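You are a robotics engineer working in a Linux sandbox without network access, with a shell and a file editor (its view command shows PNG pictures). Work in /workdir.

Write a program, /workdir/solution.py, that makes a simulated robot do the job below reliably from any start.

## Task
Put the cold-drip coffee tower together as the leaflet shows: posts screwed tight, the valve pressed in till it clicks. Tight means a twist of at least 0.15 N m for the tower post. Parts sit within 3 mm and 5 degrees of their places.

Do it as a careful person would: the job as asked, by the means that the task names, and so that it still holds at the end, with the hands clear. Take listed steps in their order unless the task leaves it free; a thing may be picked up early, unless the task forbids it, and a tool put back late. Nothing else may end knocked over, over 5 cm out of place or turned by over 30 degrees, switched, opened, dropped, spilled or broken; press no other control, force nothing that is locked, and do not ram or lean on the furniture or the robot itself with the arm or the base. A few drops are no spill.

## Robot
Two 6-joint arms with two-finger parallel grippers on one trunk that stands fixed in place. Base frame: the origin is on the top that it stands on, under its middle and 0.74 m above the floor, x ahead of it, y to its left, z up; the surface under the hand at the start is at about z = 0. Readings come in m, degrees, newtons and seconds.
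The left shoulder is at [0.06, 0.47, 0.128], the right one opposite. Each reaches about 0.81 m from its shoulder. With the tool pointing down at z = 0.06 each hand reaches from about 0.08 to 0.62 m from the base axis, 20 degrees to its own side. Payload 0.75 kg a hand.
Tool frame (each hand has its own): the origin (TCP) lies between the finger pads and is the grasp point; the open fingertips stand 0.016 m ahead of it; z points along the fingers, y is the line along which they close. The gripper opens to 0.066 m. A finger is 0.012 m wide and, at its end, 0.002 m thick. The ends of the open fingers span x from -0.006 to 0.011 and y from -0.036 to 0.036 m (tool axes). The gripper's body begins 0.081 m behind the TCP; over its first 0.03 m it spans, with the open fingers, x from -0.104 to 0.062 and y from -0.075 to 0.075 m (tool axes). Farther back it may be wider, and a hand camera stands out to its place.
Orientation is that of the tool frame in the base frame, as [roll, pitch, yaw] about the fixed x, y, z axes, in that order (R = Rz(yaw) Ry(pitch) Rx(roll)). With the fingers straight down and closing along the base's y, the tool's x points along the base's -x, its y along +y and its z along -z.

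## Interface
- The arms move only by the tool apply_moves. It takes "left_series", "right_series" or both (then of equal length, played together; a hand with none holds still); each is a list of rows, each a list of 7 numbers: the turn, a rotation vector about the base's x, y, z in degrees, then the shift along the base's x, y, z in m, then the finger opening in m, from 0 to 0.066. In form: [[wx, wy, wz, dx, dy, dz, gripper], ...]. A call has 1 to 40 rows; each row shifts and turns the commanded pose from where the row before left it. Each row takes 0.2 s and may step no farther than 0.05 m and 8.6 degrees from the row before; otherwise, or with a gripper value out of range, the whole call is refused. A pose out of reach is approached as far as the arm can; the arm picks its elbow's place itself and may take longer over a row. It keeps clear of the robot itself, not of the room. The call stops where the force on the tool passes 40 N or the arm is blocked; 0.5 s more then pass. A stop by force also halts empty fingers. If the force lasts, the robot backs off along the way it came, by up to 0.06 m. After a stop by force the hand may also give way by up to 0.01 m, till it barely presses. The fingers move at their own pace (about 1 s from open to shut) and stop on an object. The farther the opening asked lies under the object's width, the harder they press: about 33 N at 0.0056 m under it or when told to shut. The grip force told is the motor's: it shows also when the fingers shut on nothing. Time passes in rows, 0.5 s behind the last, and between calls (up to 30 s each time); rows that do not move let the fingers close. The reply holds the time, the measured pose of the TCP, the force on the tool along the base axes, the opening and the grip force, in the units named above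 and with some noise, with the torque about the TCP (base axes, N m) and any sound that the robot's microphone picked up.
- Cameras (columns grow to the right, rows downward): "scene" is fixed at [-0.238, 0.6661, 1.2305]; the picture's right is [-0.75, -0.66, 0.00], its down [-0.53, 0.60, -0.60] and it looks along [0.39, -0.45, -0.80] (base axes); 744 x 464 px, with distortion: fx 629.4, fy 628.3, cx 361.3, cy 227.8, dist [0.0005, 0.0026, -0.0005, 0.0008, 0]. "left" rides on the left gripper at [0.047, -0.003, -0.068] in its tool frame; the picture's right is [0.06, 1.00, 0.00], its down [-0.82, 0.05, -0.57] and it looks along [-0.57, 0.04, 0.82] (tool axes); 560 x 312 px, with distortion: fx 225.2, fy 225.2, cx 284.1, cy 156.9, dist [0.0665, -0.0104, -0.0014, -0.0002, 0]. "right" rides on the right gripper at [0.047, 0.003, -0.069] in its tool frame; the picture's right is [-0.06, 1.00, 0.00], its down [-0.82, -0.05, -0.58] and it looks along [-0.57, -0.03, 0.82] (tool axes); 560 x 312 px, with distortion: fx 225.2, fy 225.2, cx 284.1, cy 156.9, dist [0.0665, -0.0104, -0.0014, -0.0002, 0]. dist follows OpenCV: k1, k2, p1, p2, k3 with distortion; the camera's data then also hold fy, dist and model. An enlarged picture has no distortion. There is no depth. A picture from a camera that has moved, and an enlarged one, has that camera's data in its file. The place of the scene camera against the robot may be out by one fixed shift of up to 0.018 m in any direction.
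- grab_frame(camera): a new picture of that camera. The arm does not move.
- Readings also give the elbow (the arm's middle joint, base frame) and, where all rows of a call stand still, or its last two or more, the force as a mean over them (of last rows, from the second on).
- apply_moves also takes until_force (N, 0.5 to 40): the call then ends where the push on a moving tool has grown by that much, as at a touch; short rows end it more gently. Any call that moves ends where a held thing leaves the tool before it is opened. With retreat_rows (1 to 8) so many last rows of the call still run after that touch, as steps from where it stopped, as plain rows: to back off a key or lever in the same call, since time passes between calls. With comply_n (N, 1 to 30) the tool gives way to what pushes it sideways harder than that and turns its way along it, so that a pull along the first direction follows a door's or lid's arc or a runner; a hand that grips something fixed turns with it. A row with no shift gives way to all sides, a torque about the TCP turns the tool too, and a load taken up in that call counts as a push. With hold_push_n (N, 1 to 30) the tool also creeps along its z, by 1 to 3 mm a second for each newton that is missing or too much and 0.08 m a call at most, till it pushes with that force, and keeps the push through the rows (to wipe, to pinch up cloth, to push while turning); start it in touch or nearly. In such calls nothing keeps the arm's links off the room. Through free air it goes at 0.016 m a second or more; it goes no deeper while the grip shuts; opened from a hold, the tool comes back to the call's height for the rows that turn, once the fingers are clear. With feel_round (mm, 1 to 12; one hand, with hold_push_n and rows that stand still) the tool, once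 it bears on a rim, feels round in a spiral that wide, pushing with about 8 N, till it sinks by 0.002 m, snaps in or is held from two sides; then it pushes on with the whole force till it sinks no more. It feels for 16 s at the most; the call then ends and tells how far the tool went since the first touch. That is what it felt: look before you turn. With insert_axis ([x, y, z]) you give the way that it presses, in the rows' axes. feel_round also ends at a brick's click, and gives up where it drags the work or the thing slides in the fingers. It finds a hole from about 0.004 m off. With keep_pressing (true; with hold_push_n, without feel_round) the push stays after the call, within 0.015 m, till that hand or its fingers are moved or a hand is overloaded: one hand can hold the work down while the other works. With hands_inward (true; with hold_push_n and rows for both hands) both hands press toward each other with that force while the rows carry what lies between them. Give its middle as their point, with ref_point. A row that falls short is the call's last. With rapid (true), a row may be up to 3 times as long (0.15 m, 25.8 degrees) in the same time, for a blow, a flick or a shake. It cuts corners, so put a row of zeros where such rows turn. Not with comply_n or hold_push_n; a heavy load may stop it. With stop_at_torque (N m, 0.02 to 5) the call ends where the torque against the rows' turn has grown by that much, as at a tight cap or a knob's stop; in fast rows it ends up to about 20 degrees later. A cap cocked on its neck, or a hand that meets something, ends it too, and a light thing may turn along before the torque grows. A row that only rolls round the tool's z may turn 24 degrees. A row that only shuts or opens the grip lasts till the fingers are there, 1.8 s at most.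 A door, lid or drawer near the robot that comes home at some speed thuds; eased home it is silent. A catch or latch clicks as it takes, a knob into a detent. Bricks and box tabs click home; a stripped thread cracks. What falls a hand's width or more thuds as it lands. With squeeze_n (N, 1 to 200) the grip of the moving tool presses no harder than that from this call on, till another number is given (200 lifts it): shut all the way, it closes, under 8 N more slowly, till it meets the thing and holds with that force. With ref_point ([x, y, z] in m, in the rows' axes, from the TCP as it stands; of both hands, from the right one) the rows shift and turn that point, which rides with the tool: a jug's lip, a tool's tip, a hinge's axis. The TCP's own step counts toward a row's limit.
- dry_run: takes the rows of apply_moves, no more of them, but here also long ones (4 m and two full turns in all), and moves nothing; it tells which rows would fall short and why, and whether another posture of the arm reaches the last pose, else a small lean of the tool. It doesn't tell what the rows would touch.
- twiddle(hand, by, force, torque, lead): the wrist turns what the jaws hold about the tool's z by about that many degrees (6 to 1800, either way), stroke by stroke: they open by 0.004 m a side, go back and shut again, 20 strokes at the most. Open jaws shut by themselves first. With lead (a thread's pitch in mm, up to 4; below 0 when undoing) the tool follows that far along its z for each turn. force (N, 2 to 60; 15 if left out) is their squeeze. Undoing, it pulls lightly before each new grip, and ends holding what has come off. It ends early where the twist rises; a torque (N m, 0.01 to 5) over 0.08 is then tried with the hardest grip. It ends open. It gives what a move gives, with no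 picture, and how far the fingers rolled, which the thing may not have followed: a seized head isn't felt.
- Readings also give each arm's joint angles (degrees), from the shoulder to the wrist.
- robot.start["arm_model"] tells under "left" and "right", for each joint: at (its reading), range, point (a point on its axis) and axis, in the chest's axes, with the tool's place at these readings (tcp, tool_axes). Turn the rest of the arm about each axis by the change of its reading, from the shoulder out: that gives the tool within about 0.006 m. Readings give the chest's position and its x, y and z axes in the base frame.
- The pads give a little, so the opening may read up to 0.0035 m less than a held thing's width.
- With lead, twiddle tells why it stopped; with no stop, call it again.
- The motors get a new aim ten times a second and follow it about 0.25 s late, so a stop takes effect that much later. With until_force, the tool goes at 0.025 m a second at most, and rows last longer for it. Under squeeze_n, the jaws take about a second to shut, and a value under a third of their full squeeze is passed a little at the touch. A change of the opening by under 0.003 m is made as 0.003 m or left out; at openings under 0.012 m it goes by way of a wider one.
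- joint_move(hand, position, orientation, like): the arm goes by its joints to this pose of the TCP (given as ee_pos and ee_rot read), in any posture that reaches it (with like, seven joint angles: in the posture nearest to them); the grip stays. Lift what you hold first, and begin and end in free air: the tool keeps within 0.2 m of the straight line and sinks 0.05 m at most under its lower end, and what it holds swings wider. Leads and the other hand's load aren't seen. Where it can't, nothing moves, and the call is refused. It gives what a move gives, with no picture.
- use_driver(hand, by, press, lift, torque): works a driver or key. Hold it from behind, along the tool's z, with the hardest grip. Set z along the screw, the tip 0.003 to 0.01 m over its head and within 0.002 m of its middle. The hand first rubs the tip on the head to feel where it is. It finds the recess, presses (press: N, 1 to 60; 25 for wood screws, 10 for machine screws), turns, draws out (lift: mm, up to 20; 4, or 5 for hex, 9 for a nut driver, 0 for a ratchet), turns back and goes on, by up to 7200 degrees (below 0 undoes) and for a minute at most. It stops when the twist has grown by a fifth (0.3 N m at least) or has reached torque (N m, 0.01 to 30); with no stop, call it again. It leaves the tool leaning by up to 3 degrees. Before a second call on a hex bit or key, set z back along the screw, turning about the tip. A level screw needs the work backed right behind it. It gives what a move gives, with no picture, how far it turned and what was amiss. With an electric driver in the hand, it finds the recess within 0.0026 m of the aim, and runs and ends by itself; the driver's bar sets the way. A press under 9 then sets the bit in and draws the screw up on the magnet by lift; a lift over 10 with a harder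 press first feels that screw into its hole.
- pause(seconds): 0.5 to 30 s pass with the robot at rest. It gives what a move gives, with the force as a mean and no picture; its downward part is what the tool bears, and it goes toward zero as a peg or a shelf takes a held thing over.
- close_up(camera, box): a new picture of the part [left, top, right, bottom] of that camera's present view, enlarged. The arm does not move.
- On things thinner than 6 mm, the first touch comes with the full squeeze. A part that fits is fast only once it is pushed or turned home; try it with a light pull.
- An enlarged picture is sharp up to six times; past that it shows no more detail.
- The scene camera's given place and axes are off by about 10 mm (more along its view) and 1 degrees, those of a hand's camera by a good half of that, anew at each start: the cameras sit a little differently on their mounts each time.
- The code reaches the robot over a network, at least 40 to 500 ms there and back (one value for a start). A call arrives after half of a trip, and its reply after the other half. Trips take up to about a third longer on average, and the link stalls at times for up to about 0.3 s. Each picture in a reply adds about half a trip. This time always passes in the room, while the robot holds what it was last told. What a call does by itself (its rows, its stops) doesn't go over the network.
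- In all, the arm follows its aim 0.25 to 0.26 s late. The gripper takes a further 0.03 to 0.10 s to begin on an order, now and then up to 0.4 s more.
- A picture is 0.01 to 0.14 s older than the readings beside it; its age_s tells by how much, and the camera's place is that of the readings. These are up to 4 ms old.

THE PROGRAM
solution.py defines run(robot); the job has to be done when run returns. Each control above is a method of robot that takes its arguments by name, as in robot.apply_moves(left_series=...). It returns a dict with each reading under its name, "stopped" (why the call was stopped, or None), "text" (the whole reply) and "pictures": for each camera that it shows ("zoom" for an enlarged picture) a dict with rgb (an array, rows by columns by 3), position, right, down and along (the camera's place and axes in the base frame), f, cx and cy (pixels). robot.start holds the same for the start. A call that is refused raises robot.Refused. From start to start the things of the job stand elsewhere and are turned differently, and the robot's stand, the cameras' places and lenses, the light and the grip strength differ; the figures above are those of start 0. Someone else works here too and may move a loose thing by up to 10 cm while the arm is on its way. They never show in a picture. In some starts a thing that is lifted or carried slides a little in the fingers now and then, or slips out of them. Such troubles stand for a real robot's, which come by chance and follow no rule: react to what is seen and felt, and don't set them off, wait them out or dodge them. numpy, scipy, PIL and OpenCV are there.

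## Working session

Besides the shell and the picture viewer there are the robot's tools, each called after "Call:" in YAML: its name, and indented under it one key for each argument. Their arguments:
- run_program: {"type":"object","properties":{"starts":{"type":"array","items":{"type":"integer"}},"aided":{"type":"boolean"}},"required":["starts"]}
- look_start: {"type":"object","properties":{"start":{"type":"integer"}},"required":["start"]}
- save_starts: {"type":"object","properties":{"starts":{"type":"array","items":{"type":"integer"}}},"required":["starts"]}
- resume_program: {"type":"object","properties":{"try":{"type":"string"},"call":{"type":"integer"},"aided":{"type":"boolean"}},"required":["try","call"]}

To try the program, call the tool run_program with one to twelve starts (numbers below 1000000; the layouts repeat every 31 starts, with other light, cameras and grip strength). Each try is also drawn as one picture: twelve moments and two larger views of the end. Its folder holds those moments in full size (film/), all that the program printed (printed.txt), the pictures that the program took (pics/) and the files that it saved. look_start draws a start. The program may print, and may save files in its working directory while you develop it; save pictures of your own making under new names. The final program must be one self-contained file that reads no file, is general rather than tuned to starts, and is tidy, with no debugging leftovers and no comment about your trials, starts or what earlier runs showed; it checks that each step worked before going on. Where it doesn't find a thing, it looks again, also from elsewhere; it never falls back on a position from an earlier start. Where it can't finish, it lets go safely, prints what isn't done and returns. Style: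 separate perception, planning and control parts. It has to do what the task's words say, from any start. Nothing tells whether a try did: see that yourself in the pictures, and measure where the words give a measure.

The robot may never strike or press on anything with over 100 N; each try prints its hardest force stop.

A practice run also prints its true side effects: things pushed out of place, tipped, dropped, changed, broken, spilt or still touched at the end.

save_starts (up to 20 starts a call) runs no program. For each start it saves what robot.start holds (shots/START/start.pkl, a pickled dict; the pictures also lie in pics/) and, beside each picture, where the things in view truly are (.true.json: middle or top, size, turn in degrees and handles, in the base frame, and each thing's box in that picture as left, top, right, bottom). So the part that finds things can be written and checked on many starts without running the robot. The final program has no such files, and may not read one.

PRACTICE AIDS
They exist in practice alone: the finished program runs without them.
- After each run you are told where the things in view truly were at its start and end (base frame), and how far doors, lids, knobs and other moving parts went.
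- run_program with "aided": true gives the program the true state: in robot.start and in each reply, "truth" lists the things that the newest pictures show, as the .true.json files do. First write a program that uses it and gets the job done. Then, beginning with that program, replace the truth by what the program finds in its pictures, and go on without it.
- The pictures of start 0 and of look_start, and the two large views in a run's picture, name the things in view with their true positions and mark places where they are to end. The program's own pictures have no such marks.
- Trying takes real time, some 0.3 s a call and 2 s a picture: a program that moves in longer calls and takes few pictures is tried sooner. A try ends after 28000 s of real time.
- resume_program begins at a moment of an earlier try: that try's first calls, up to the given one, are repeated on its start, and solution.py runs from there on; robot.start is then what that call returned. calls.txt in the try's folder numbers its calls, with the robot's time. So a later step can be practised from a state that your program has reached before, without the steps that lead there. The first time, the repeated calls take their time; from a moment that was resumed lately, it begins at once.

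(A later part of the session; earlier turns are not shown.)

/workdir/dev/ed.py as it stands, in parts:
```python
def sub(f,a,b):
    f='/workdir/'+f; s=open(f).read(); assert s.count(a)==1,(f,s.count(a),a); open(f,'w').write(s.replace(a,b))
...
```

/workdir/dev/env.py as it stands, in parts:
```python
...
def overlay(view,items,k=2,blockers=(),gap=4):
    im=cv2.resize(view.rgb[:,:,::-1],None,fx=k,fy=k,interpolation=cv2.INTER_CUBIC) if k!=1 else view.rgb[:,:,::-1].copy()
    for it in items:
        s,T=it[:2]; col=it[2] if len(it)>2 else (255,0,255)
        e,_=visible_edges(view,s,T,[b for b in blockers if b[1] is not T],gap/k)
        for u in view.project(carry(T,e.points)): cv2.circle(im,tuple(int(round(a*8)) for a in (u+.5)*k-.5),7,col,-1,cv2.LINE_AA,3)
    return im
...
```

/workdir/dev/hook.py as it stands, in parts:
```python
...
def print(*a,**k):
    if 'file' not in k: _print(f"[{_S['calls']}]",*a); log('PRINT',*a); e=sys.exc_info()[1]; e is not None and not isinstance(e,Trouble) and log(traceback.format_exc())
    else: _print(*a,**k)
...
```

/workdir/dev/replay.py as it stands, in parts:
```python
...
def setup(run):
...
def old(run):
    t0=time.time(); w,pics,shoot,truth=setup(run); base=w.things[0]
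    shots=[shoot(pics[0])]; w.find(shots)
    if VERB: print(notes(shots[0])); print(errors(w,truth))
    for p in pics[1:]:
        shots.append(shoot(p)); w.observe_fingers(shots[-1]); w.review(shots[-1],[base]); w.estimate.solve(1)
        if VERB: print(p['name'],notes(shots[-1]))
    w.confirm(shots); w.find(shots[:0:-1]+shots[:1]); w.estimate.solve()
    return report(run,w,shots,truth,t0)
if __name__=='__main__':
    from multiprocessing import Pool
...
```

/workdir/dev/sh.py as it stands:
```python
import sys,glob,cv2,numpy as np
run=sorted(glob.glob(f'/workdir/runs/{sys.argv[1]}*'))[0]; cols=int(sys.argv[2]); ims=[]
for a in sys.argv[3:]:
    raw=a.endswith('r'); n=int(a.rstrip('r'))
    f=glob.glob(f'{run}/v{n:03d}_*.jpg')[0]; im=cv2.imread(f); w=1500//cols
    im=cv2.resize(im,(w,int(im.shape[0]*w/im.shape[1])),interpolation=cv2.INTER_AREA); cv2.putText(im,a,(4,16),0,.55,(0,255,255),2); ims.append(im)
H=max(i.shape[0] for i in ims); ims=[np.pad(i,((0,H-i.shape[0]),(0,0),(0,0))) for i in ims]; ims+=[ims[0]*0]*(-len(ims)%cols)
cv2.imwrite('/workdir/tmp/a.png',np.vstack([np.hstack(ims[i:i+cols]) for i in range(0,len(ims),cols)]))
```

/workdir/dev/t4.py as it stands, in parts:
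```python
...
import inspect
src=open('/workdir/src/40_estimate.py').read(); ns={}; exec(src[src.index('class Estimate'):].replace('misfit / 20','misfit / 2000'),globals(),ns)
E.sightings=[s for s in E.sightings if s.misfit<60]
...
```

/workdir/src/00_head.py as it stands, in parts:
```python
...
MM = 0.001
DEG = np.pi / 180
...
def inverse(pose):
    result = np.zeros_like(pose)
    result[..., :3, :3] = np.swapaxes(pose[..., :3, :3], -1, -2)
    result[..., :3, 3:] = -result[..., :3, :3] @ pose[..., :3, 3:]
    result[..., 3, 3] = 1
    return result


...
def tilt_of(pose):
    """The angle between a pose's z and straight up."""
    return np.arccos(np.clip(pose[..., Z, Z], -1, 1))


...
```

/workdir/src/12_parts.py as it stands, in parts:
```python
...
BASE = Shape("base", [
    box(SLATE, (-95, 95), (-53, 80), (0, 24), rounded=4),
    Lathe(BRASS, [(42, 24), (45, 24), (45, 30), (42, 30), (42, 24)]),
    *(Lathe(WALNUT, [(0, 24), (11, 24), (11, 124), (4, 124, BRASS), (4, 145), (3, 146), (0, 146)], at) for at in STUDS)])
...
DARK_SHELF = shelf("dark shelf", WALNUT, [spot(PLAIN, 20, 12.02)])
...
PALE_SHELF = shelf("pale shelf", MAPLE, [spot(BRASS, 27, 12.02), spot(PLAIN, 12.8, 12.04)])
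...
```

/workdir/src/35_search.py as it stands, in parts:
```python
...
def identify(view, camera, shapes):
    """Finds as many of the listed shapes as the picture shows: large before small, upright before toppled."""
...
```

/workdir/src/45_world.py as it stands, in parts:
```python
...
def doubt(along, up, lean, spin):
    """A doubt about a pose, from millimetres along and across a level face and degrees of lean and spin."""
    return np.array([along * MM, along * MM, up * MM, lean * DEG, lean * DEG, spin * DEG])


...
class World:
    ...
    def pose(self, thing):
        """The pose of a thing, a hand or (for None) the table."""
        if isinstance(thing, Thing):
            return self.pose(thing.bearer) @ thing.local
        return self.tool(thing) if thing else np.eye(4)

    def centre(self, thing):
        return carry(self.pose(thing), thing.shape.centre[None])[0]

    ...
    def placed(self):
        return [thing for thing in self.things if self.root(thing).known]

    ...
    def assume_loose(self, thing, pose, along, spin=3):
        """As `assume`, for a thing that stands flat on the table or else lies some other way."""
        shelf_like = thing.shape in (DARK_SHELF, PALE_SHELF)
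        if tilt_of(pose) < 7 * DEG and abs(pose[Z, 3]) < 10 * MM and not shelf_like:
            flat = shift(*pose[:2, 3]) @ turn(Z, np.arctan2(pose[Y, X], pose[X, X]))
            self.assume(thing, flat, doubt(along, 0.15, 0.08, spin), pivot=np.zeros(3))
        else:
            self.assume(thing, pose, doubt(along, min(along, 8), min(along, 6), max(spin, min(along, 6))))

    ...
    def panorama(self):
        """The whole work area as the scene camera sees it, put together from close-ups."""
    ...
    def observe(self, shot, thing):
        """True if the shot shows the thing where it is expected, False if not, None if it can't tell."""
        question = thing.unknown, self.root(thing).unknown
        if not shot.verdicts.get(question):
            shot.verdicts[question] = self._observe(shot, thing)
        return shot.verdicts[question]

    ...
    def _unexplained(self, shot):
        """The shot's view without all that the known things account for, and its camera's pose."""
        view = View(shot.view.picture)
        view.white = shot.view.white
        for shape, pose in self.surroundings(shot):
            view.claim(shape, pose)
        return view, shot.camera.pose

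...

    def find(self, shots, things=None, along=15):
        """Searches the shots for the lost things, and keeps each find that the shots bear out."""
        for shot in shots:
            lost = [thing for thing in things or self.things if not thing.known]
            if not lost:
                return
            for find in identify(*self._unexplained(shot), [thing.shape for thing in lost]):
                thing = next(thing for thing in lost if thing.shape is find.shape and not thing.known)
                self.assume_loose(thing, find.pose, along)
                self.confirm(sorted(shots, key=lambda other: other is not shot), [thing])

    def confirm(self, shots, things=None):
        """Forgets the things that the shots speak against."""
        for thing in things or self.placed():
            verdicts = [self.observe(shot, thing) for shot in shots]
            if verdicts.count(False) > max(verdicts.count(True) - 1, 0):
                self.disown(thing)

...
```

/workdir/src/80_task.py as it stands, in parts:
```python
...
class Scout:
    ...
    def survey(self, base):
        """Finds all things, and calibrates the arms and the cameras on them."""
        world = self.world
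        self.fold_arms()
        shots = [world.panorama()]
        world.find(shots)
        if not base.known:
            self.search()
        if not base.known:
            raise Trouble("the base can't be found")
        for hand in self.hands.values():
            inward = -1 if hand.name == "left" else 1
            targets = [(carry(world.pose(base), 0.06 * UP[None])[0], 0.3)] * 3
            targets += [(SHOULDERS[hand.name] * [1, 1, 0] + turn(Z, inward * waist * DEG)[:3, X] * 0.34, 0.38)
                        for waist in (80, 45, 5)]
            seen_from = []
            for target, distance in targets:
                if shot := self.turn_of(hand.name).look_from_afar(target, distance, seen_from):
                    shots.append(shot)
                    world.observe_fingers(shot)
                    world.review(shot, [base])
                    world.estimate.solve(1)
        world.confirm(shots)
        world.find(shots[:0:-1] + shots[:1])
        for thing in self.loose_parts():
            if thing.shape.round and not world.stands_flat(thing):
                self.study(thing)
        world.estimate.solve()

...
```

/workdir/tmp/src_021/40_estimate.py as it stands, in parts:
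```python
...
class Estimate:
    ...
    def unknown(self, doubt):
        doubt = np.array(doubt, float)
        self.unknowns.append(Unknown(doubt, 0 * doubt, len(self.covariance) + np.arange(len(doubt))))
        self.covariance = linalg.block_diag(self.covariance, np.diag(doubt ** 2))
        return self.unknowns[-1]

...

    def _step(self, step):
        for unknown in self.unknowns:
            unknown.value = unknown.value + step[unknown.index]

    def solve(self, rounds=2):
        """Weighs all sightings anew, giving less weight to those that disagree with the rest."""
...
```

```bash
cd /workdir && cat src/30_vision.py | sed -n 95,350p
```

```text
        ground = camera[:2, 3] - rays[:, :2] * camera[Z, 3] / np.minimum(rays[:, Z:], -1e-3)
        colours = self.rgb[rows, columns].astype(float)
        pale = (colours.min(axis=1) > 0.72 * colours.max(axis=1)) & (colours[:, 1] > 0.55 * usual[1])
        colours = colours[pale & np.all((ground > WORK_AREA[0]) & (ground < WORK_AREA[1]), axis=1)]
        self.white = usual
        if len(colours) > 0.1 * len(rows):
            low, high = np.percentile(colours[:, 1], [50, 85])
            self.white = colours[(colours[:, 1] >= low) & (colours[:, 1] <= high)].mean(axis=0)

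    def level_for(self, shape, pose):
        """The coarseness at which the shape is some seventy pixels across."""
        radius = self.focal * min(shape.radius, 0.07) / max(pose[Z, 3], 0.05)
        return int(np.clip(np.log2(radius / 25), 0, 3))

    def maps(self, level):
        """Evidence for each material and for edges in each direction, framed by a border of zeros."""
        if level not in self._maps:
            size = tuple(self.size // 2 ** level)
            rgb = cv2.resize(self.rgb, size, interpolation=cv2.INTER_AREA)
            code = np.minimum(rgb * np.float32(WHITE / 4 / self.white), 63).astype(np.int32) @ np.int32([4096, 64, 1])
            materials = material_table()[code].astype(np.float32) / 255 - 0.3
            tone = cv2.GaussianBlur(np.sqrt(rgb.astype(np.float32) + 10) * 20, (0, 0), 0.8)
            across, down = cv2.Sobel(tone, -1, 1, 0) / 8, cv2.Sobel(tone, -1, 0, 1) / 8
            xx, xy, yy = (np.einsum("ijk,ijk->ij", a, b) for a, b in ((across, across), (across, down), (down, down)))
            strength = cv2.dilate(xx + yy, np.ones((3, 3))) + 12
            stack = np.dstack([materials, (xx - yy) / strength, 2 * xy / strength, rgb.any(axis=2)]).astype(np.float32)
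            stack = cv2.copyMakeBorder(cv2.GaussianBlur(stack, (0, 0), 0.7), 1, 1, 1, 1, cv2.BORDER_CONSTANT)
            self._maps[level] = (100 * stack).astype(np.int8)
        return self._maps[level]

    def claim(self, shape, pose):
        """Takes the evidence that a known shape accounts for out of the maps."""
        channels = [GLASS] if shape.clear else slice(None)
        for solid in shape.bulk:
            points = carry(pose, solid.skin(solid.radius / 4))
            pixels = self.project(points[points[:, Z] > 0.005]).clip(-10000, 10000)
            for level in range(LEVELS if len(pixels) > 2 else 0):
                maps = self.maps(level)
                outline = np.int32((cv2.convexHull(np.float32(pixels)) + 0.5) / 2 ** level + 1)
                covered = cv2.fillConvexPoly(np.zeros(maps.shape[:2], np.uint8), outline, 1) > 0
                cells = maps[covered]
                cells[:, channels] = cells[:, UNCLAIMED_CHANNEL] = 0
                maps[covered] = cells

    def cells(self, pixels, level):
        """Where pixels lie in the maps of a level, as flat indices."""
        rows, columns = self.maps(level).shape[:2]
        scale = (self.size // 2 ** level) / self.size
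        column = np.clip((pixels[..., 0] + 0.5) * scale[0] + 1, 0, columns - 1).astype(np.int32)
        row = np.clip((pixels[..., 1] + 0.5) * scale[1] + 1, 0, rows - 1).astype(np.int32)
        return row * columns + column

    def evidence(self, pixels, channels, level):
        maps = self.maps(level)
        return maps.ravel()[self.cells(pixels, level) * maps.shape[2] + channels] * np.float32(0.01)

    def edges_across(self, pixels, normals, reach):
        """The offsets and strengths of the picture's edges on short lines through the pixels."""
        offsets = np.arange(-reach - 1, reach + 1.01, 0.5)
        lines = pixels[:, None] + offsets[:, None] * normals[:, None]
        profile = 0
        for aside in (-1.4, 0, 1.4):
            spots = (lines + aside * normals[:, None, ::-1] * [-1, 1]).astype(np.float32)
            profile = profile + cv2.remap(self.light, spots[..., 0], spots[..., 1], cv2.INTER_CUBIC,
                                          borderMode=cv2.BORDER_REPLICATE) / 3
        slope = length(profile[:, 2:] - profile[:, :-2])
        before, here, after = slope[:, :-2], slope[:, 1:-1], slope[:, 2:]
        refinement = np.clip(0.25 * (before - after) / np.minimum(before - 2 * here + after, -1e-6), -0.25, 0.25)
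        brightness = cv2.blur(profile.max(axis=2), (7, 1))[:, 2:-2]
        contrast = here * (150 / (brightness + 15)) ** 0.77 / GAMMA
        return offsets[2:-2] + refinement, np.where((here > before) & (here >= after), contrast, 0)


def hidden(points, blockers):
    """Which points (camera axes) lie behind one of the blockers, each a shape and its pose."""
    result = np.zeros(len(points), bool)
    if len(points):
        middle = unit(points.mean(axis=0))
        cone = np.arccos(np.clip(unit(points) @ middle, -1, 1)).max()
        for shape, pose in blockers:
            centre = pose[:3, :3] @ shape.centre + pose[:3, 3]
            distance = length(centre)
            if distance > shape.radius:
                if np.arccos(np.clip(centre @ middle / distance, -1, 1)) > cone + np.arcsin(shape.radius / distance):
                    continue
            reach, _ = shape.hit(inverse(pose)[:3, 3], points @ pose[:3, :3])
            result |= reach < 1 - 0.7 * MM / length(points)
    return result


def visible_edges(view, shape, pose, blockers, gap):
    """Edge points about `gap` pixels apart that the camera can see, and the share that they make up."""
    depth = max(carry(pose, shape.centre[None])[0, Z], 0.05)
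    edges = shape.edges(inverse(pose)[:3, 3], max(gap * depth / view.focal, shape.radius / 25))
    total = max(len(edges), 1)
    edges = edges.only(view.shows(carry(pose, edges.points)))
    edges = edges.only(~hidden(carry(pose, edges.points + 0.5 * MM * edges.normals), blockers))
    return edges, len(edges) / total


def edge_normals(view, edges, pose):
    """The edge points' pixels, and the outward normals of the edges there."""
    pixels = view.project(carry(pose, edges.points))
    along = view.project(carry(pose, edges.points + 1e-5 * edges.tangents)) - pixels
    outward = view.project(carry(pose, edges.points + 1e-5 * edges.normals)) - pixels
    normals = unit(along[:, ::-1] * [1, -1])
    return pixels, normals * np.where(np.sum(normals * outward, axis=1) < 0, -1, 1)[:, None]


class Template:
    """What a shape should look like in a view: weighted samples of materials and edges."""
    GRID = 30

    def __init__(self, view, shape, pose, blockers):
        self.view, self.level = view, view.level_for(shape, pose)
        edges, self.share = visible_edges(view, shape, pose, blockers, 4 * 2 ** self.level)
        _, normals = edge_normals(view, edges, pose)
        weights = np.where(edges.outline, 1.0, 0.5)
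        weights *= self.share / max(weights.sum(), 1)
        points, materials, amounts = self._regions(shape, pose, blockers)
        self.points = np.vstack([points, edges.points, edges.points])
        self.channels = np.concatenate([materials, np.repeat([EDGE_CHANNEL, EDGE_CHANNEL + 1], len(edges))])
        self.weights = np.concatenate([amounts, weights * (normals[:, 0] ** 2 - normals[:, 1] ** 2),
                                       weights * 2 * normals[:, 0] * normals[:, 1]]).astype(np.float32)

    def _regions(self, shape, pose, blockers):
        """Samples inside the outline count for the shape; the same materials just outside, against it."""
        skin = carry(pose, shape.coloured)
        outline = self.view.project(skin[skin[:, Z] > 0.02]).clip(-self.view.size, 2 * self.view.size)
        if len(outline) < 3:
            return np.zeros((0, 3)), np.zeros(0, int), np.zeros(0)
        step = max(np.sqrt(np.prod(np.ptp(outline, axis=0))) / self.GRID, 1.0)
        axes = [np.arange(low - 4 * step, high + 4 * step, step) for low, high in zip(outline.min(0), outline.max(0))]
        grid = np.stack(np.meshgrid(*axes), axis=-1)
        rays = self.view.rays(grid.reshape(-1, 2))
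        reach, materials = shape.hit(inverse(pose)[:3, 3], rays @ pose[:3, :3])
        inside = np.isfinite(reach)
        if not inside.any():
            return np.zeros((0, 3)), np.zeros(0, int), np.zeros(0)
        apart, nearest = ndimage.distance_transform_edt(~inside.reshape(grid.shape[:2]), return_indices=True)
        nearest = np.ravel_multi_index(nearest, grid.shape[:2]).ravel()
        points, materials = rays * reach[nearest, None], materials[nearest]
        counts = np.bincount(materials[inside], minlength=len(MATERIALS))
        weights = np.where(materials == PLAIN, 0, np.maximum(counts[materials], 1) ** -0.35)
        around = (apart.ravel() > 0) & (apart.ravel() < 3.1)
        weights *= inside / max(weights[inside].sum(), 1e-9) - 0.6 * around / max(weights[around].sum(), 1e-9)
        keep = np.flatnonzero((weights != 0) & self.view.shows(points))
        keep = keep[~hidden(points[keep], blockers)]
        if len(keep) > 300:
            few = np.random.default_rng(0).choice(keep, 300, replace=False)
            weights[few] *= len(keep) / 300
            keep = few
        return carry(inverse(pose), points[keep]), materials[keep], weights[keep]

    def score(self, poses, coarser=0):
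        """How well the picture bears the shape out at each pose; over 1 for a clear, whole view."""
        pixels = self.view.project(carry(np.float32(poses), np.float32(self.points)))
        return self.view.evidence(pixels, self.channels, self.level + coarser) @ self.weights

    def open_share(self, pose):
        """The share of the shape that is in the picture and not claimed by others."""
        inner = (self.weights > 0) & (self.channels < EDGE_CHANNEL)
        pixels = self.view.project(carry(pose, self.points[inner]))
        return self.view.evidence(pixels, UNCLAIMED_CHANNEL, self.level) @ self.weights[inner]


def nudged_many(pose, nudges):
    poses = np.tile(pose, (len(nudges), 1, 1))
    poses[:, :3, :3] = Rotation.from_rotvec(nudges[:, 3:]).as_matrix() @ pose[:3, :3]
    poses[:, :3, 3] += nudges[:, :3]
    return poses


def best_pose(score, pose, spread, rounds=5, draws=500):
    """Climbs a score from a pose of the given spread, by drawing poses ever closer to the best ones."""
    random = np.random.default_rng(0)
    root = np.linalg.cholesky(spread + 1e-12 * np.eye(6))
    kept, width = np.zeros((1, 6)), 1.2
    for step in range(rounds):
        trial = kept[random.integers(len(kept), size=draws)] + width * random.standard_normal((draws, 6))
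        trial[:len(kept)] = kept
        values = score(nudged_many(pose, trial @ root.T), step < rounds / 3) - 0.004 * np.sum(trial ** 2, axis=1)
        kept = trial[np.argsort(-values)[:max(4, 24 >> step)]]
        width *= 0.33 if step == 0 else 0.55
    return nudged(pose, root @ kept[0])


@dataclass
class Match:
    """A shape's fit to a view. The picture asks that `weights` times a nudge of `pose` be `pull`."""
    pose: np.ndarray
    weights: np.ndarray
    pull: np.ndarray
    support: float      # the share of the visible edges that the picture has too
    share: float        # the share of the edges that are visible


def fit_edges(view, shape, guess, spread, pose, blockers, first_blur):
    """Settles the shape's edges on the picture's, starting at `pose` and mindful of `guess` and its spread."""
    prior = linalg.block_diag(np.linalg.inv(spread + 1e-12 * np.eye(6)), 1 / 0.35 ** 2)
    rough = max(0.6, 0.12 * MM * view.focal / pose[Z, 3])
    blurs = np.geomspace(max(first_blur, 1.5 * rough), rough, 5)
    swelling = 0.0
    for stage, blur in enumerate(blurs):
        if stage in (0, 3):
            edges, share = visible_edges(view, shape, pose, blockers, 3.5)
            if len(edges) < 12:
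                return None
        points = carry(pose, edges.points)
        pixels, normals = edge_normals(view, edges, pose)
        across = np.column_stack([normals, -np.sum(normals * points[:, :2], axis=1) / points[:, Z]])
        across *= view.focal / points[:, Z:]
        slopes = np.column_stack([across, np.cross(points - pose[:3, 3], across), edges.outline])
        offsets, contrast = view.edges_across(pixels, normals, np.ceil(3 * blur + 1))
        trust = contrast ** 2 / (contrast ** 2 + (3.5 if shape.clear else 6) ** 2)
        so_far = np.append(nudge_between(guess, pose), 0)
        step = np.append(np.zeros(6), swelling)
        for _ in range(5):
            votes = trust * np.exp(-0.5 * ((offsets - (slopes @ step)[:, None]) / blur) ** 2)
            total = votes.sum(axis=1)
            target = (votes * offsets).sum(axis=1) / (total + 1e-9)
            weight = total / (total + 0.25) / blur ** 2 * min(1, 100 / len(edges))
            information, demand = slopes.T @ (slopes * weight[:, None]), slopes.T @ (weight * target)
            step = np.linalg.solve(information + prior, demand - prior @ so_far)
        fitted_from, pose, swelling = pose, nudged(pose, step[:6]), step[6]
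    importance = np.where(edges.outline, 1.0, 0.3)
    support = np.average(np.minimum(votes.max(axis=1) / 0.5, 1), weights=importance)
    coupling = information[:6, 6] / (information[6, 6] + prior[6, 6])
    information, demand = information[:6, :6] - np.outer(coupling, information[6, :6]), demand[:6] - coupling * demand[6]
    floor = np.diag(np.array([0.1 * MM, 0.1 * MM, 0.1 * MM + 0.001 * pose[Z, 3], *[0.1 * DEG] * 3]) ** 2)
    softening = np.linalg.inv(np.eye(6) + information @ floor)
    values, axes = np.linalg.eigh(softening @ information)
    values = np.maximum(values, 1e-3)
    return Match(fitted_from, np.sqrt(values)[:, None] * axes.T, axes.T @ softening @ demand / np.sqrt(values),
                 float(support), share)


def match_shape(view, shape, guess, spread, blockers):
    """Finds the shape near a guessed pose (camera axes) of the given spread, as the best of a few fits."""
    scale = view.focal / max(guess[Z, 3], 0.05)
    doubt = scale * np.sqrt(max(spread[X, X], spread[Y, Y]) + shape.radius ** 2 * np.trace(spread[3:, 3:]) / 6)
    grain = 2 ** view.level_for(shape, guess)
    starts = [(guess, 0.35), (guess, 1)]
    if doubt > 1.5 * grain:
        pose = guess
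        for width in (1, 0.3) if doubt > 6 * grain else (1,):
            template = Template(view, shape, pose, blockers if width < 1 or doubt < 6 * grain else [])
            if template.share < 0.1:
                return None
            pose = best_pose(template.score, pose, spread * width ** 2, draws=1500 if doubt > 12 * grain else 400)
        starts.append((pose, 1))
    matches = [fit_edges(view, shape, guess, spread * width ** 2, pose, blockers, min(doubt * width, 1.7 * grain))
               for pose, width in starts]
    return max(filter(None, matches), key=lambda match: match.support * match.share ** 0.25, default=None)
```

```bash
cd /workdir && ls runs | grep 025; python3 dev/replay.py old 025_start11 -v 2>&1 | cut -c1-900
```

```text
025_start11
025_start12
025_start13
025_start14
025_start15
025_start16
025_start17
025_start18
025_start19
025_start3
025_start5
025/11 off [-3.  1. -6.] rot [1.  0.1 0.7] res rms 141.0 max 344.9 carafe1 Y 91 N 26 gated 9 misfit 9.4 lost ['filter stone', 'sprinkler dish'] 80s
dark :Y0.96/1.00/0, pale :Y0.97/1.00/0, base:Y0.80/1.00/0, rack:Y0.65/0.61/12, post:Y0.89/0.97/5, cup:Y0.89/0.97/26, post:Y0.86/0.97/6
(array([ -7.66,  -7.49, -11.  ]), array([2.64, 1.68, 0.2 ]), {'base0': array([ -0.02, -14.53, -12.47]), 'dark shelf1': array([ -1.28, -12.85,   2.66]), 'post2': array([32.1 , -9.79,  0.08]), 'post3': array([-16.89,  23.98,   3.07]), 'cup4': array([-12.7 ,  26.25,   4.04]), 'pale shelf5': array([ -1.22, -13.05,   2.62])})
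left base:Y0.94/0.80/20, post:Y0.83/1.00/13, post:Y0.59/1.00/7, cup:N0.73/1.00/441
left base:Y0.90/0.99/6, dark :Y0.95/0.38/10, post:?0.23/0.27, cup:?0.25/0.50
left base:Y0.89/0.90/30, post:N0.36/1.00, cup:N0.60/0.78/179
left base:Y0.86/0.84/19, dark :Y0.99/0.50/14, post:Y0.68/0.70/40, post:Y0.75/0.92/4
left base:Y0.85/0.88/10, dark :Y0.90/0.72/3, post:N0.45/1.00, post:Y0.59/1.00/21, cup:N0.58/0.73/74
left pale :Y0.92/0.83/5
right base:Y0.82/0.95/12, dark :Y0.95/0.72/3, pale :Y0.91/0.88/3
right base:Y0.81/0.96/14, dark :Y0.96/0.75/5, post:N0.27/1.00, cup:?0.36/0.18
right base:Y0.93/1.00/30, pale :Y0.90/0.89/15, post:Y0.59/0.88/31, post:N0.83/1.00/1259
right base:Y0.68/0.81/12, dark :Y0.81/0.56/39, pale :?0.86/0.19, post:N0.62/1.00/63, post:N0.46/1.00, cup:N0.42/1.00
right base:Y0.81/0.91/33, dark :Y0.83/0.63/3, pale :Y0.82/0.85/24, post:N0.40/1.00, post:N0.52/1.00
right 
```

```bash
cd /workdir && cat dev/env.py && cat src/35_search.py && python3 dev/sh.py 025_start11 1 0 2>&1 | tail -2; ls runs/025_start11 | head -30
```

```text
import os; os.environ["OMP_NUM_THREADS"]=os.environ["OPENBLAS_NUM_THREADS"]="1"
import sys,pickle,glob,time,os
for _f in sorted(glob.glob('/workdir/src/*.py')): exec(compile(open(_f).read(),_f,'exec'))
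np.set_printoptions(precision=2,suppress=True,linewidth=170)
NAMES={'coffee tower base':BASE,'coffee carafe':CARAFE,'carafe funnel':FUNNEL,'dark tower shelf':DARK_SHELF,'pale tower shelf':PALE_SHELF,'grounds cup':CUP,'filter stone':STONE,'sprinkler dish':DISH,'water flask':FLASK,'flask lid':LID,'tower post':POST,'drip valve':VALVE}
def truth_pose(t):
    s=NAMES[t['name']]; return shift(*t['centre'])@turn(Z,t['yaw']*DEG)@shift(*-s.centre)
def cam_pose(c):
    U,_,V=np.linalg.svd(np.stack([c['right'],c['down'],c['along']],1)); return frame(U@V,c['position'])
def overlay(view,items,k=2,blockers=(),gap=4):
    im=cv2.resize(view.rgb[:,:,::-1],None,fx=k,fy=k,interpolation=cv2.INTER_CUBIC) if k!=1 else view.rgb[:,:,::-1].copy()
    for it in items:
        s,T=it[:2]; col=it[2] if len(it)>2 else (255,0,255)
        e,_=visible_edges(view,s,T,[b for b in blockers if b[1] is not T],gap/k)
        for u in view.project(carry(T,e.points)): cv2.circle(im,tuple(int(round(a*8)) for a in (u+.5)*k-.5),7,col,-1,cv2.LINE_AA,3)
    return im
def sheet(ims,cols,path='/workdir/tmp/a.png',w=None):
    if w: ims=[cv2.resize(i,(w,int(i.shape[0]*w/i.shape[1])),interpolation=cv2.INTER_AREA) for i in ims]
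    H=max(i.shape[0] for i in ims); W=max(i.shape[1] for i in ims); ims=[np.pad(i,((0,H-i.shape[0]),(0,W-i.shape[1]),(0,0))) for i in ims]; ims+=[ims[0]*0]*(-len(ims)%cols)
    cv2.imwrite(path,np.vstack([np.hstack(ims[i:i+cols]) for i in range(0,len(ims),cols)]))
def label(im,t,y=14):
    cv2.putText(im,str(t),(3,y),cv2.FONT_HERSHEY_SIMPLEX,0.5,(0,0,0),3,cv2.LINE_AA); cv2.putText(im,str(t),(3,y),cv2.FONT_HERSHEY_SIMPLEX,0.5,(0,255,255),1,cv2.LINE_AA); return im
SURVEYS=sorted(glob.glob('/workdir/runs/01[01]_start*'),key=lambda r:int(r.split('start')[1]))
def zooms(run):
    L=pickle.load(open(f'/workdir/runs/{run}/log.pkl','rb')); out=[]; last=None
    for tag,r,cmd in L:
        if 'clock' in r: last=r
        if 'zoom' in r['pictures']: out.append(dict(tag=tag,pic=r['pictures']['zoom'],reading=last,truth=r.get('truth')))
    return out
def bright(rgb,g=0.55): return (255*(rgb/255.)**g).astype(np.uint8)
def tool_of(reading,hand): return frame(Rotation.from_euler('xyz',reading[hand+'_ee_rot'],degrees=True).as_matrix(),reading[hand+'_ee_pos'])
def survey(n):
    r=[r for r in SURVEYS if r.endswith('start%d'%n)][0]; return r,pickle.load(open(r+'/log.pkl','rb'))
FLAT=np.full((64**3,len(MATERIALS)),76,np.uint8)
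def survey_views(n):
    r,d=survey(n); b=pickle.load(open('/workdir/tmp/boot2.pkl','rb'))[r]
    vs=[View(mosaic([l['pic'] for l in d['log'] if l['tag']=='tile']))]+[View(l['pic']) for l in d['log'] if l['camera']!='scene']
    usual={}
    for v,(h,C,B) in zip(vs,b['views']): v.cam=C; v.hand=h; v.balance(C,usual.get(h,v.white)); usual[h]=v.white
    return vs,d,b
SHAPES={s.name:s for s in [*NAMES.values(),LEAFLET,RACK,BLOCK,TRUNK,ARM_FOOT,*LINKS,GRIPPER_BODY,*fingers(.066)]}; SHAPES['x']=finger_roots(66.)
STARTS=[0,2,4,5,6,8,10,11,16]
def crop(v,s,g,W=270):
    u=v.project(carry(g,s.skin)); c=(u.min(0)+u.max(0))/2; r=np.ptp(u,axis=0).max()*.62; k=W/(2*r); M=np.array([[k,0,-k*(c[0]-r)],[0,k,-k*(c[1]-r)]])
    return View(dict(rgb=cv2.warpAffine(v.rgb,M,(W,W),flags=cv2.INTER_CUBIC),f=v.focal*k,cx=k*v.centre[0]+M[0,2],cy=k*v.centre[1]+M[1,2]))
def rundir(r): return sorted(glob.glob(f'/workdir/runs/{r}*'))[0]
def load_state(path,link=None):
    class U(pickle.Unpickler):
        def persistent_load(s,k): return link if k=='link' else globals()[k]
    return U(open(path,'rb')).load()
def load_pics(r):
    P=pickle.load(open(rundir(r)+'/pics.pkl','rb'))
    for p in P.values(): p['pic']['rgb']=cv2.imdecode(p['pic']['rgb'],1)
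    return P
def view_of(p):
    v=View(p['pic']); v.white=p['white']; return v
def blockers_of(p,o):
    ops=[p['reading'][h+'_gripper_width'] for h in HANDS if True]; out=[]; k={'fingers':0,'finger roots':0}
    for n,T in o['blockers']:
        if n in k: out.append((fingers(ops[k[n]])[n!='fingers'],T)); k[n]+=1
        else: out.append((SHAPES[n],T))
    return out
def state_at(r,call):
    """builder saved at a call, with a link that holds the first reading from then on"""
    P=pickle.load(open(rundir(r)+'/pics.pkl','rb')); k=min(n for n in P if n>=call)
    link=Link.__new__(Link); link.reading=P[k]['reading']; link.clicks=0
    return load_state(f'{rundir(r)}/state_{call}.pkl',link)


@dataclass
class Find:
    """A place (base frame) at which a picture seems to show a shape."""
    shape: Shape
    pose: np.ndarray
    score: float
    support: float = 0.0


def on_table(shape, attitude):
    """The pose with this attitude at which the shape just touches the table, its centre over the origin."""
    x, y, _ = attitude[:3, :3] @ shape.centre
    return shift(-x, -y, -carry(attitude, shape.skin)[:, Z].min()) @ attitude


@functools.cache
def resting_tilts(shape):
    """The tilts at which a shape can rest on the table, upright first."""
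    if not shape.round:
        return [0.0, np.pi] if shape in (DARK_SHELF, PALE_SHELF) else [0.0]
    profile = shape.solids[0].profile
    section = np.vstack([profile, profile * [-1, 1]])
    middle = np.array([0, np.average(shape.skin[:, Z])])
    hull = ConvexHull(section)
    tilts = {0.0}
    for (start, end), (outward, upward, _) in zip(section[hull.simplices], hull.equations):
        if outward > -1e-6 and (middle - start) @ (end - start) > 0 and (middle - end) @ (start - end) > 0:
            tilts.add(round(abs(np.arctan2(outward, -upward)), 3))
    return sorted(tilts)


def attitudes(shape, tilts):
    """Poses on the table at these tilts, turned every way that looks different."""
    yaws = np.arange(0, 360, 20 if shape.round else 12) * DEG
    return [on_table(shape, turn(Z, yaw) @ turn(Y, tilt))
            for tilt in tilts for yaw in (yaws[:1] if shape.round and np.sin(tilt) < 0.01 else yaws)]


def in_work_area(points):
    return np.all((points[..., :2] > WORK_AREA[0]) & (points[..., :2] < WORK_AREA[1]), axis=-1)


def coloured_solid(shape):
    return next(solid for solid in shape.solids if shape.colour in solid.materials)


def patches(view, camera, shape, count):
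    """The middles of the patches of a shape's main colour, as points over the table."""
    level = 2 if view.size[0] > 800 else 1
    evidence = np.maximum(view.maps(level)[1:-1, 1:-1, shape.colour], 0).astype(np.float32) / 70
    size = view.focal * coloured_solid(shape).radius / (1.3 * camera[Z, 3]) / 2 ** level
    smooth = cv2.GaussianBlur(evidence, (0, 0), max(0.3 * size, 1), borderType=cv2.BORDER_CONSTANT)
    rows, columns = np.nonzero((smooth == ndimage.maximum_filter(smooth, int(0.7 * size) + 3)) & (smooth > 0.12))
    rays = view.rays((np.column_stack([columns, rows]) + 0.5) * 2 ** level - 0.5) @ camera[:3, :3].T
    points = camera[:3, 3] + rays * (min(shape.centre[Z], 0.04) - camera[Z, 3]) / np.minimum(rays[:, Z:], -1e-3)
    order = np.argsort(-smooth[rows, columns])
    return points[order][in_work_area(points[order])][:count]


def search(view, camera, shape, tilts, points):
    """The likeliest poses of a shape that rests near the points at one of the tilts; `camera` is the view's pose."""
    to_camera = inverse(camera)
    ways, solid = attitudes(shape, tilts), coloured_solid(shape)
    reach = max(0.5 * solid.radius, 0.02)
    steps = np.linspace(-reach, reach, 11)
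    grid = shift(*np.array(np.meshgrid(steps, steps)).reshape(2, -1))
    finds = []
    for point in points:
        rough = []
        for way in ways:
            pose = shift(*(point - carry(way, solid.centre[None])[0])[:2]) @ way
            template = Template(view, shape, to_camera @ pose, [])
            scores = template.score(to_camera @ grid @ pose, coarser=1)
            rough.append(Find(shape, grid[scores.argmax()] @ pose, scores.max()))
        rough.sort(key=lambda find: -find.score)
        finds += [polished(view, camera, find) for find in rough[:3] if find.score > max(0.15, 0.7 * rough[0].score)]
    return finds


def polished(view, camera, find):
    """A rough find, moved to where it fits best."""
    shape, pose = find.shape, inverse(camera) @ find.pose
    lean = 7 * DEG if shape in (DARK_SHELF, PALE_SHELF) or tilt_of(find.pose) > 0.1 else 1 * DEG
    step = max(0.08 * min(shape.radius, 0.1), 3 * MM)
    axes = np.kron(np.eye(2), camera[:3, :3].T)
    spread = axes @ np.diag([step, step, 3 * MM + 0.6 * lean * shape.radius, lean, lean, 6 * DEG]) ** 2 @ axes.T
    for width in (1, 0.3):
        pose = best_pose(Template(view, shape, pose, []).score, pose, spread * width ** 2, draws=300)
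    match = fit_edges(view, shape, pose, spread, pose, [], 2 ** view.level_for(shape, pose))
    return Find(shape, camera @ (match.pose if match else pose), find.score, match.support if match else 0.0)


def merit(view, camera, find):
    """How sure a find is, judged on the part of it that nothing else accounts for."""
    pose = inverse(camera) @ find.pose
    template = Template(view, find.shape, pose, [])
    share = template.open_share(pose)
    score = template.score(pose[None])[0] / max(share, 0.6)
    return 0.6 * score + 0.4 * min(find.support / max(share, 0.6), 1) - 0.1 * (tilt_of(find.pose) > 0.3)


def surest(finds, shapes, enough):
    """The best find, once the listed shapes are shared out over the places where something was found."""
    centres = np.array([carry(find.pose, find.shape.centre[None])[0] for find in finds])
    sites = np.argmax(length(centres[:, None, :2] - centres[:, :2]) < 0.025, axis=1)
    margins = np.array([[(find.score - enough) * (find.shape is shape) for find in finds] for shape in shapes])
    table = np.stack([np.max(margins * (sites == site), axis=1).clip(0) for site in range(len(finds))], axis=1)
    row, site = max(zip(*linear_sum_assignment(table, maximize=True)), key=lambda pair: table[pair])
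    return finds[np.argmax(margins[row] * (sites == site))] if table[row, site] > 0 else None


def identify(view, camera, shapes):
    """Finds as many of the listed shapes as the picture shows: large before small, upright before toppled."""
    missing, found = list(shapes), []
    for smallest, enough, toppled in ((0.08, 0.8, False), (0.08, 0.68, True), (0, 0.84, False), (0, 0.72, True)):
        finds = [find for shape in dict.fromkeys(missing) if shape.radius > smallest
                 for find in search(view, camera, shape, resting_tilts(shape)[:None if toppled else 1],
                                    patches(view, camera, shape, 4 + 2 * missing.count(shape)))]
        while finds:
            for find in finds:
                find.score = merit(view, camera, find)
            best = surest(finds, missing, enough)
            if best is None:
                break
            found.append(best)
            missing.remove(best.shape)
            view.claim(best.shape, inverse(camera) @ best.pose)
            finds = [find for find in finds if find.shape in missing and find is not best and find.score > 0.4]
    return found


def likeliest_pose(views, shape, pose):
    """The way in which a shape lies near a pose, by the vote of some views, each with its camera's pose."""
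    rivals = [Find(shape, pose, 0.0)]
    for view, camera in views:
        rivals += search(view, camera, shape, resting_tilts(shape), carry(pose, shape.centre[None]))
    votes = [sum(merit(view, camera, polished(view, camera, find)) for view, camera in views) for find in rivals]
    return rivals[np.argmax(votes)].pose
      ~~~~~~~~~~~~~~~~~~~~~~~~~~~~~~~~~~^^^
IndexError: list index out of range
calls.txt
film
film.png
log.txt
pics
pics.pkl
printed.txt
rec.pkl
solution.py
state_251.pkl
state_354.pkl
state_425.pkl
state_524.pkl
state_530.pkl
state_534.pkl
state_538.pkl
state_542.pkl
state_546.pkl
state_550.pkl
state_554.pkl
state_56.pkl
v010_left.jpg
v012_left.jpg
v014_left.jpg
v016_left.jpg
v018_left.jpg
v020_left.jpg
v023_right.jpg
v025_right.jpg
v027_right.jpg
```

```bash
cd /workdir && cat > dev/pano.py <<'E'
exec(open('/workdir/dev/replay.py').read().split("if __name__")[0])
run=sys.argv[1]
w,pics,shoot,truth=setup(run)
s=shoot(pics[0]); w.find([s]); C=inverse(s.camera.pose)
im=overlay(s.view,[(t.shape,C@w.pose(t)) for t in w.placed()],k=1)
print(im.shape, s.view.white, s.view.focal); cv2.imwrite('/workdir/tmp/a.png',im)
for t in w.placed(): print(t.shape.name,w.centre(t).round(3),round(tilt_of(w.pose(t))/DEG,1))
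for t in truth: print(t['name'],t['centre'])
E
python3 dev/pano.py 025_start11
```

```text
(906, 1353, 3) [220.45 206.33 189.  ] 1362.4
base [0.15 0.   0.05] 0.9
rack [0.27 0.39 0.01] 0.1
dark shelf [ 0.03  0.21 -0.01] 0.7
post [ 0.25 -0.16  0.05] 0.0
post [ 0.2  -0.12  0.05] 0.0
cup [ 0.1  -0.17  0.04] 0.0
pale shelf [ 0.33  0.43 -0.01] 6.1
coffee tower base [0.154, 0.021, 0.073]
coffee carafe [0.313, 0.228, 0.036]
carafe funnel [0.307, 0.081, 0.01]
dark tower shelf [0.033, 0.228, 0.006]
pale tower shelf [0.338, 0.449, 0.017]
grounds cup [0.123, -0.186, 0.037]
filter stone [0.415, 0.046, 0.022]
sprinkler dish [0.281, -0.25, 0.01]
water flask [0.343, -0.119, 0.042]
flask lid [0.439, -0.344, 0.014]
tower post [0.226, -0.142, 0.05]
tower post [0.277, -0.178, 0.05]
tower post [0.215, -0.204, 0.05]
drip valve [0.487, -0.199, 0.02]
leaflet [0.592, 0.331, 0.133]
book [-0.418, 0.712, 0.177]
book [-0.416, 0.746, 0.194]
```

View /workdir/tmp/a.png

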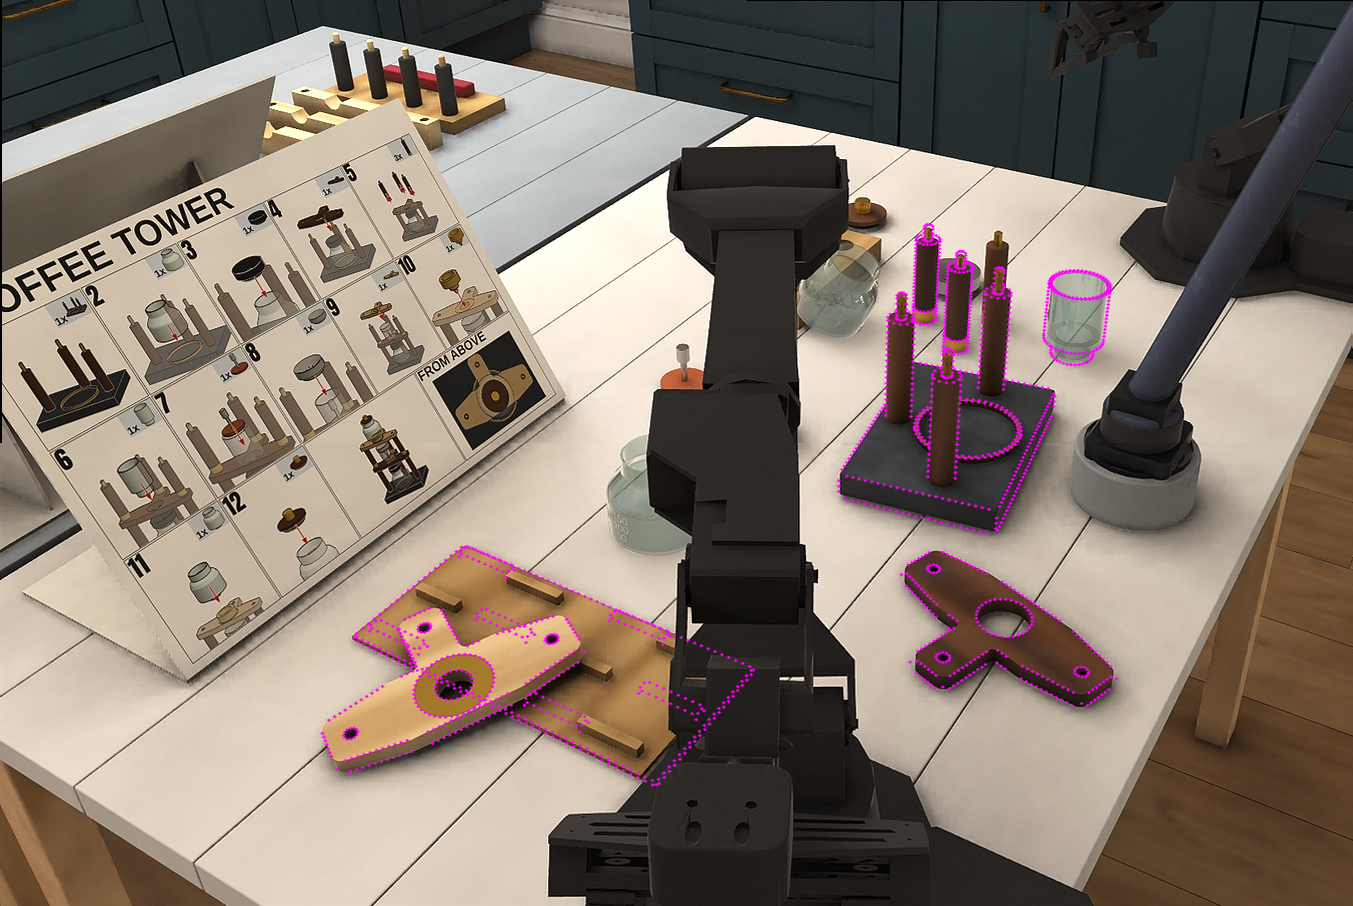

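```bash
cd /workdir && cat dev/ed.py && cat > tmp/e.py <<'E'
exec(open('/workdir/dev/ed.py').read())
sub('45_world','''        shelf_like = thing.shape in (DARK_SHELF, PALE_SHELF)
        if tilt_of(pose) < 7 * DEG and abs(pose[Z, 3]) < 10 * MM and not shelf_like:
''','''        upright = tilt_of(pose) < 7 * DEG and abs(pose[Z, 3]) < 10 * MM
        if thing.shape is BASE or (upright and thing.shape not in (DARK_SHELF, PALE_SHELF)):
''')
sub('45_world','''    def find(self, shots, things=None, along=15):
        """Searches the shots for the lost things, and keeps each find that the shots bear out."""
        for shot in shots:
            lost = [thing for thing in things or self.things if not thing.known]
            if not lost:
                return
            for find in identify(*self._unexplained(shot), [thing.shape for thing in lost]):
                thing = next(thing for thing in lost if thing.shape is find.shape and not thing.known)
                self.assume_loose(thing, find.pose, along)
                self.confirm(sorted(shots, key=lambda other: other is not shot), [thing])
''','''    def find(self, shots, things=None):
        """Searches the shots for the lost things, and keeps each find that the shots bear out."""
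        for shot in shots:
            lost = [thing for thing in things or self.things if not thing.known]
            if not lost:
                return
            for find in identify(*self._unexplained(shot), [thing.shape for thing in lost]):
                thing = next(thing for thing in lost if thing.shape is find.shape and not thing.known)
                self.assume_loose(thing, find.pose, 15)
                if self.observe(shot, thing):
                    self.estimate.widen(thing.unknown, 5)
                self.confirm(shots, [thing])
''')
sub('40_estimate','''    def _step(self, step):''','''    def widen(self, unknown, times):
        """Makes less of a first guess that came from a picture, so that the picture doesn't count twice."""
        unknown.doubt[:3] *= np.where(unknown.doubt[:3] > 1 * MM, times, 1)
        self.solve(1)

    def _step(self, step):''')
sub('80_task','''        shots = [world.panorama()]
        world.find(shots)
''','''        shots = [world.panorama()]
        world.find(shots, [base])
        world.find(shots)
''')
E
python3 tmp/e.py; sed -i 's/shots=\[shoot(pics\[0\])\]; w.find(shots)/shots=[shoot(pics[0])]; w.find(shots,[base]); w.find(shots)/' dev/replay.py; (time python3 dev/replay.py old 025) 2>&1 | tail -16
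```

```text
def sub(f,a,b):
    f='/workdir/'+f; s=open(f).read(); assert s.count(a)==1,(f,s.count(a),a); open(f,'w').write(s.replace(a,b))
def cut(f,a,b,new):
    """replace from the start of a up to (not including) b"""
    f='/workdir/'+f; s=open(f).read(); i=s.index(a); j=s.index(b,i+1) if b else len(s); open(f,'w').write(s[:i]+new+s[j:])
025/11 off [-3. -0. -3.] rot [0.5 0.1 0.5] res rms 141.8 max 348.4 flask10 Y 92 N 27 gated 8 misfit 9.0 lost ['filter stone', 'sprinkler dish'] 72s
025/12 off [-4. -4.  0.] rot [-0.1  0.1  0.1] res rms 1.0 max 2.2 cup7 Y 109 N 0 gated 0 misfit 4.7 lost [] 24s
025/13 off [ 5. -2. -0.] rot [0.  0.  0.2] res rms 1.3 max 3.9 cup7 Y 109 N 0 gated 0 misfit 5.8 lost [] 24s
025/14 off [ 3. -7. -0.] rot [0.  0.  0.6] res rms 0.9 max 1.7 cup7 Y 117 N 1 gated 1 misfit 5.1 lost [] 22s
025/15 off [-5. -1.  0.] rot [-0.1  0.   0.3] res rms 3.3 max 11.6 cup7 Y 119 N 4 gated 0 misfit 7.0 lost [] 29s
025/16 off [ 1.  1. -0.] rot [ 0.  -0.1  0.3] res rms 1.1 max 2.7 flask12 Y 116 N 3 gated 0 misfit 5.1 lost [] 24s
025/17 off [ 7. -0. -0.] rot [-0.   0.   0.1] res rms 0.6 max 1.0 pale shelf10 Y 103 N 3 gated 2 misfit 4.4 lost [] 20s
025/18 off [11.  2. -0.] rot [-0.   0.1 -0.2] res rms 1.3 max 2.4 dark shelf3 Y 108 N 4 gated 4 misfit 8.1 lost [] 43s
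025/19 off [ 9.  0. -0.] rot [ 0.  0. -0.] res rms 1.3 max 3.4 lid13 Y 113 N 1 gated 0 misfit 5.5 lost [] 26s
025/ 3 off [ 1.  6. -0.] rot [ 0.2 -0.1 -0.4] res rms 4.6 max 16.0 pale shelf10 Y 101 N 1 gated 0 misfit 5.5 lost ['rack'] 29s
025/ 5 off [16. -0. -0.] rot [-0.  -0.3 -0.4] res rms 3.4 max 11.8 flask12 Y 125 N 1 gated 0 misfit 4.9 lost [] 40s

real	3m2.751s
user	5m44.039s
sys	0m5.350sTraceback (most recent call last):
  File "/workdir/tmp/e.py", line 2, in <module>
    sub('45_world','''        shelf_like = thing.shape in (DARK_SHELF, PALE_SHELF)
    ~~~^^^^^^^^^^^^^^^^^^^^^^^^^^^^^^^^^^^^^^^^^^^^^^^^^^^^^^^^^^^^^^^^^^^^^^^^^^^
            if tilt_of(pose) < 7 * DEG and abs(pose[Z, 3]) < 10 * MM and not shelf_like:
            ^^^^^^^^^^^^^^^^^^^^^^^^^^^^^^^^^^^^^^^^^^^^^^^^^^^^^^^^^^^^^^^^^^^^^^^^^^^^
    ''','''        upright = tilt_of(pose) < 7 * DEG and abs(pose[Z, 3]) < 10 * MM
    ^^^^^^^^^^^^^^^^^^^^^^^^^^^^^^^^^^^^^^^^^^^^^^^^^^^^^^^^^^^^^^^^^^^^^^^^^^^^^^
            if thing.shape is BASE or (upright and thing.shape not in (DARK_SHELF, PALE_SHELF)):
            ^^^^^^^^^^^^^^^^^^^^^^^^^^^^^^^^^^^^^^^^^^^^^^^^^^^^^^^^^^^^^^^^^^^^^^^^^^^^^^^^^^^^
    ''')
    ^^^^
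  File "<string>", line 2, in sub
FileNotFoundError: [Errno 2] No such file or directory: '/workdir/45_world'
```

```bash
cd /workdir && grep -c "def widen" src/40_estimate.py; sed -i -E "s#sub\('([0-9]+_[a-z_]+)',#sub('src/\1.py',#" tmp/e.py && python3 tmp/e.py && grep -c "def widen" src/40_estimate.py && (time python3 dev/replay.py old 025) 2>&1 | tail -16
```

```text
0
1
025/11 off [ 3. -0. -0.] rot [ 0.1  0.  -0.3] res rms 48.0 max 179.6 sprinkler dish9 Y 113 N 3 gated 1 misfit 4.9 lost [] 60s
025/12 off [-4.  0. -0.] rot [ 0.   0.  -0.2] res rms 1.0 max 2.6 cup7 Y 107 N 1 gated 0 misfit 4.5 lost [] 51s
025/13 off [-2.  1. -0.] rot [ 0.1  0.  -0. ] res rms 1.3 max 3.9 cup7 Y 110 N 0 gated 0 misfit 6.1 lost [] 53s
025/14 off [ 2.  0. -0.] rot [ 0.  -0.1  0.1] res rms 100.6 max 376.1 carafe1 Y 108 N 10 gated 1 misfit 5.6 lost [] 48s
025/15 off [ 5. -4.  0.] rot [-0.   0.   0.5] res rms 0.7 max 1.4 cup7 Y 123 N 0 gated 0 misfit 5.1 lost [] 47s
025/16 off [ 1.  2. -0.] rot [ 0.  -0.1  0.2] res rms 1.0 max 2.3 flask12 Y 114 N 4 gated 0 misfit 5.6 lost [] 44s
025/17 off [ 3.  2. -0.] rot [-0.  0. -0.] res rms 0.6 max 1.1 flask12 Y 101 N 3 gated 2 misfit 4.3 lost [] 43s
025/18 off [-2.  2. -0.] rot [0.  0.  0.2] res rms 0.8 max 1.7 dark shelf3 Y 113 N 0 gated 0 misfit 5.5 lost [] 51s
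025/19 off [ 1.  3. -0.] rot [ 0.   0.  -0.2] res rms 1.2 max 3.4 lid13 Y 114 N 0 gated 0 misfit 4.8 lost [] 36s
025/ 3 off [ 3.  1. -0.] rot [ 0.   0.  -0.3] res rms 0.9 max 1.8 cup7 Y 104 N 0 gated 0 misfit 4.8 lost ['rack'] 48s
025/ 5 off [10.  1. -0.] rot [ 0.  -0.2 -0.5] res rms 3.4 max 11.8 flask12 Y 125 N 1 gated 1 misfit 4.9 lost [] 36s

real	4m28.651s
user	6m32.999s
sys	0m9.743s
```

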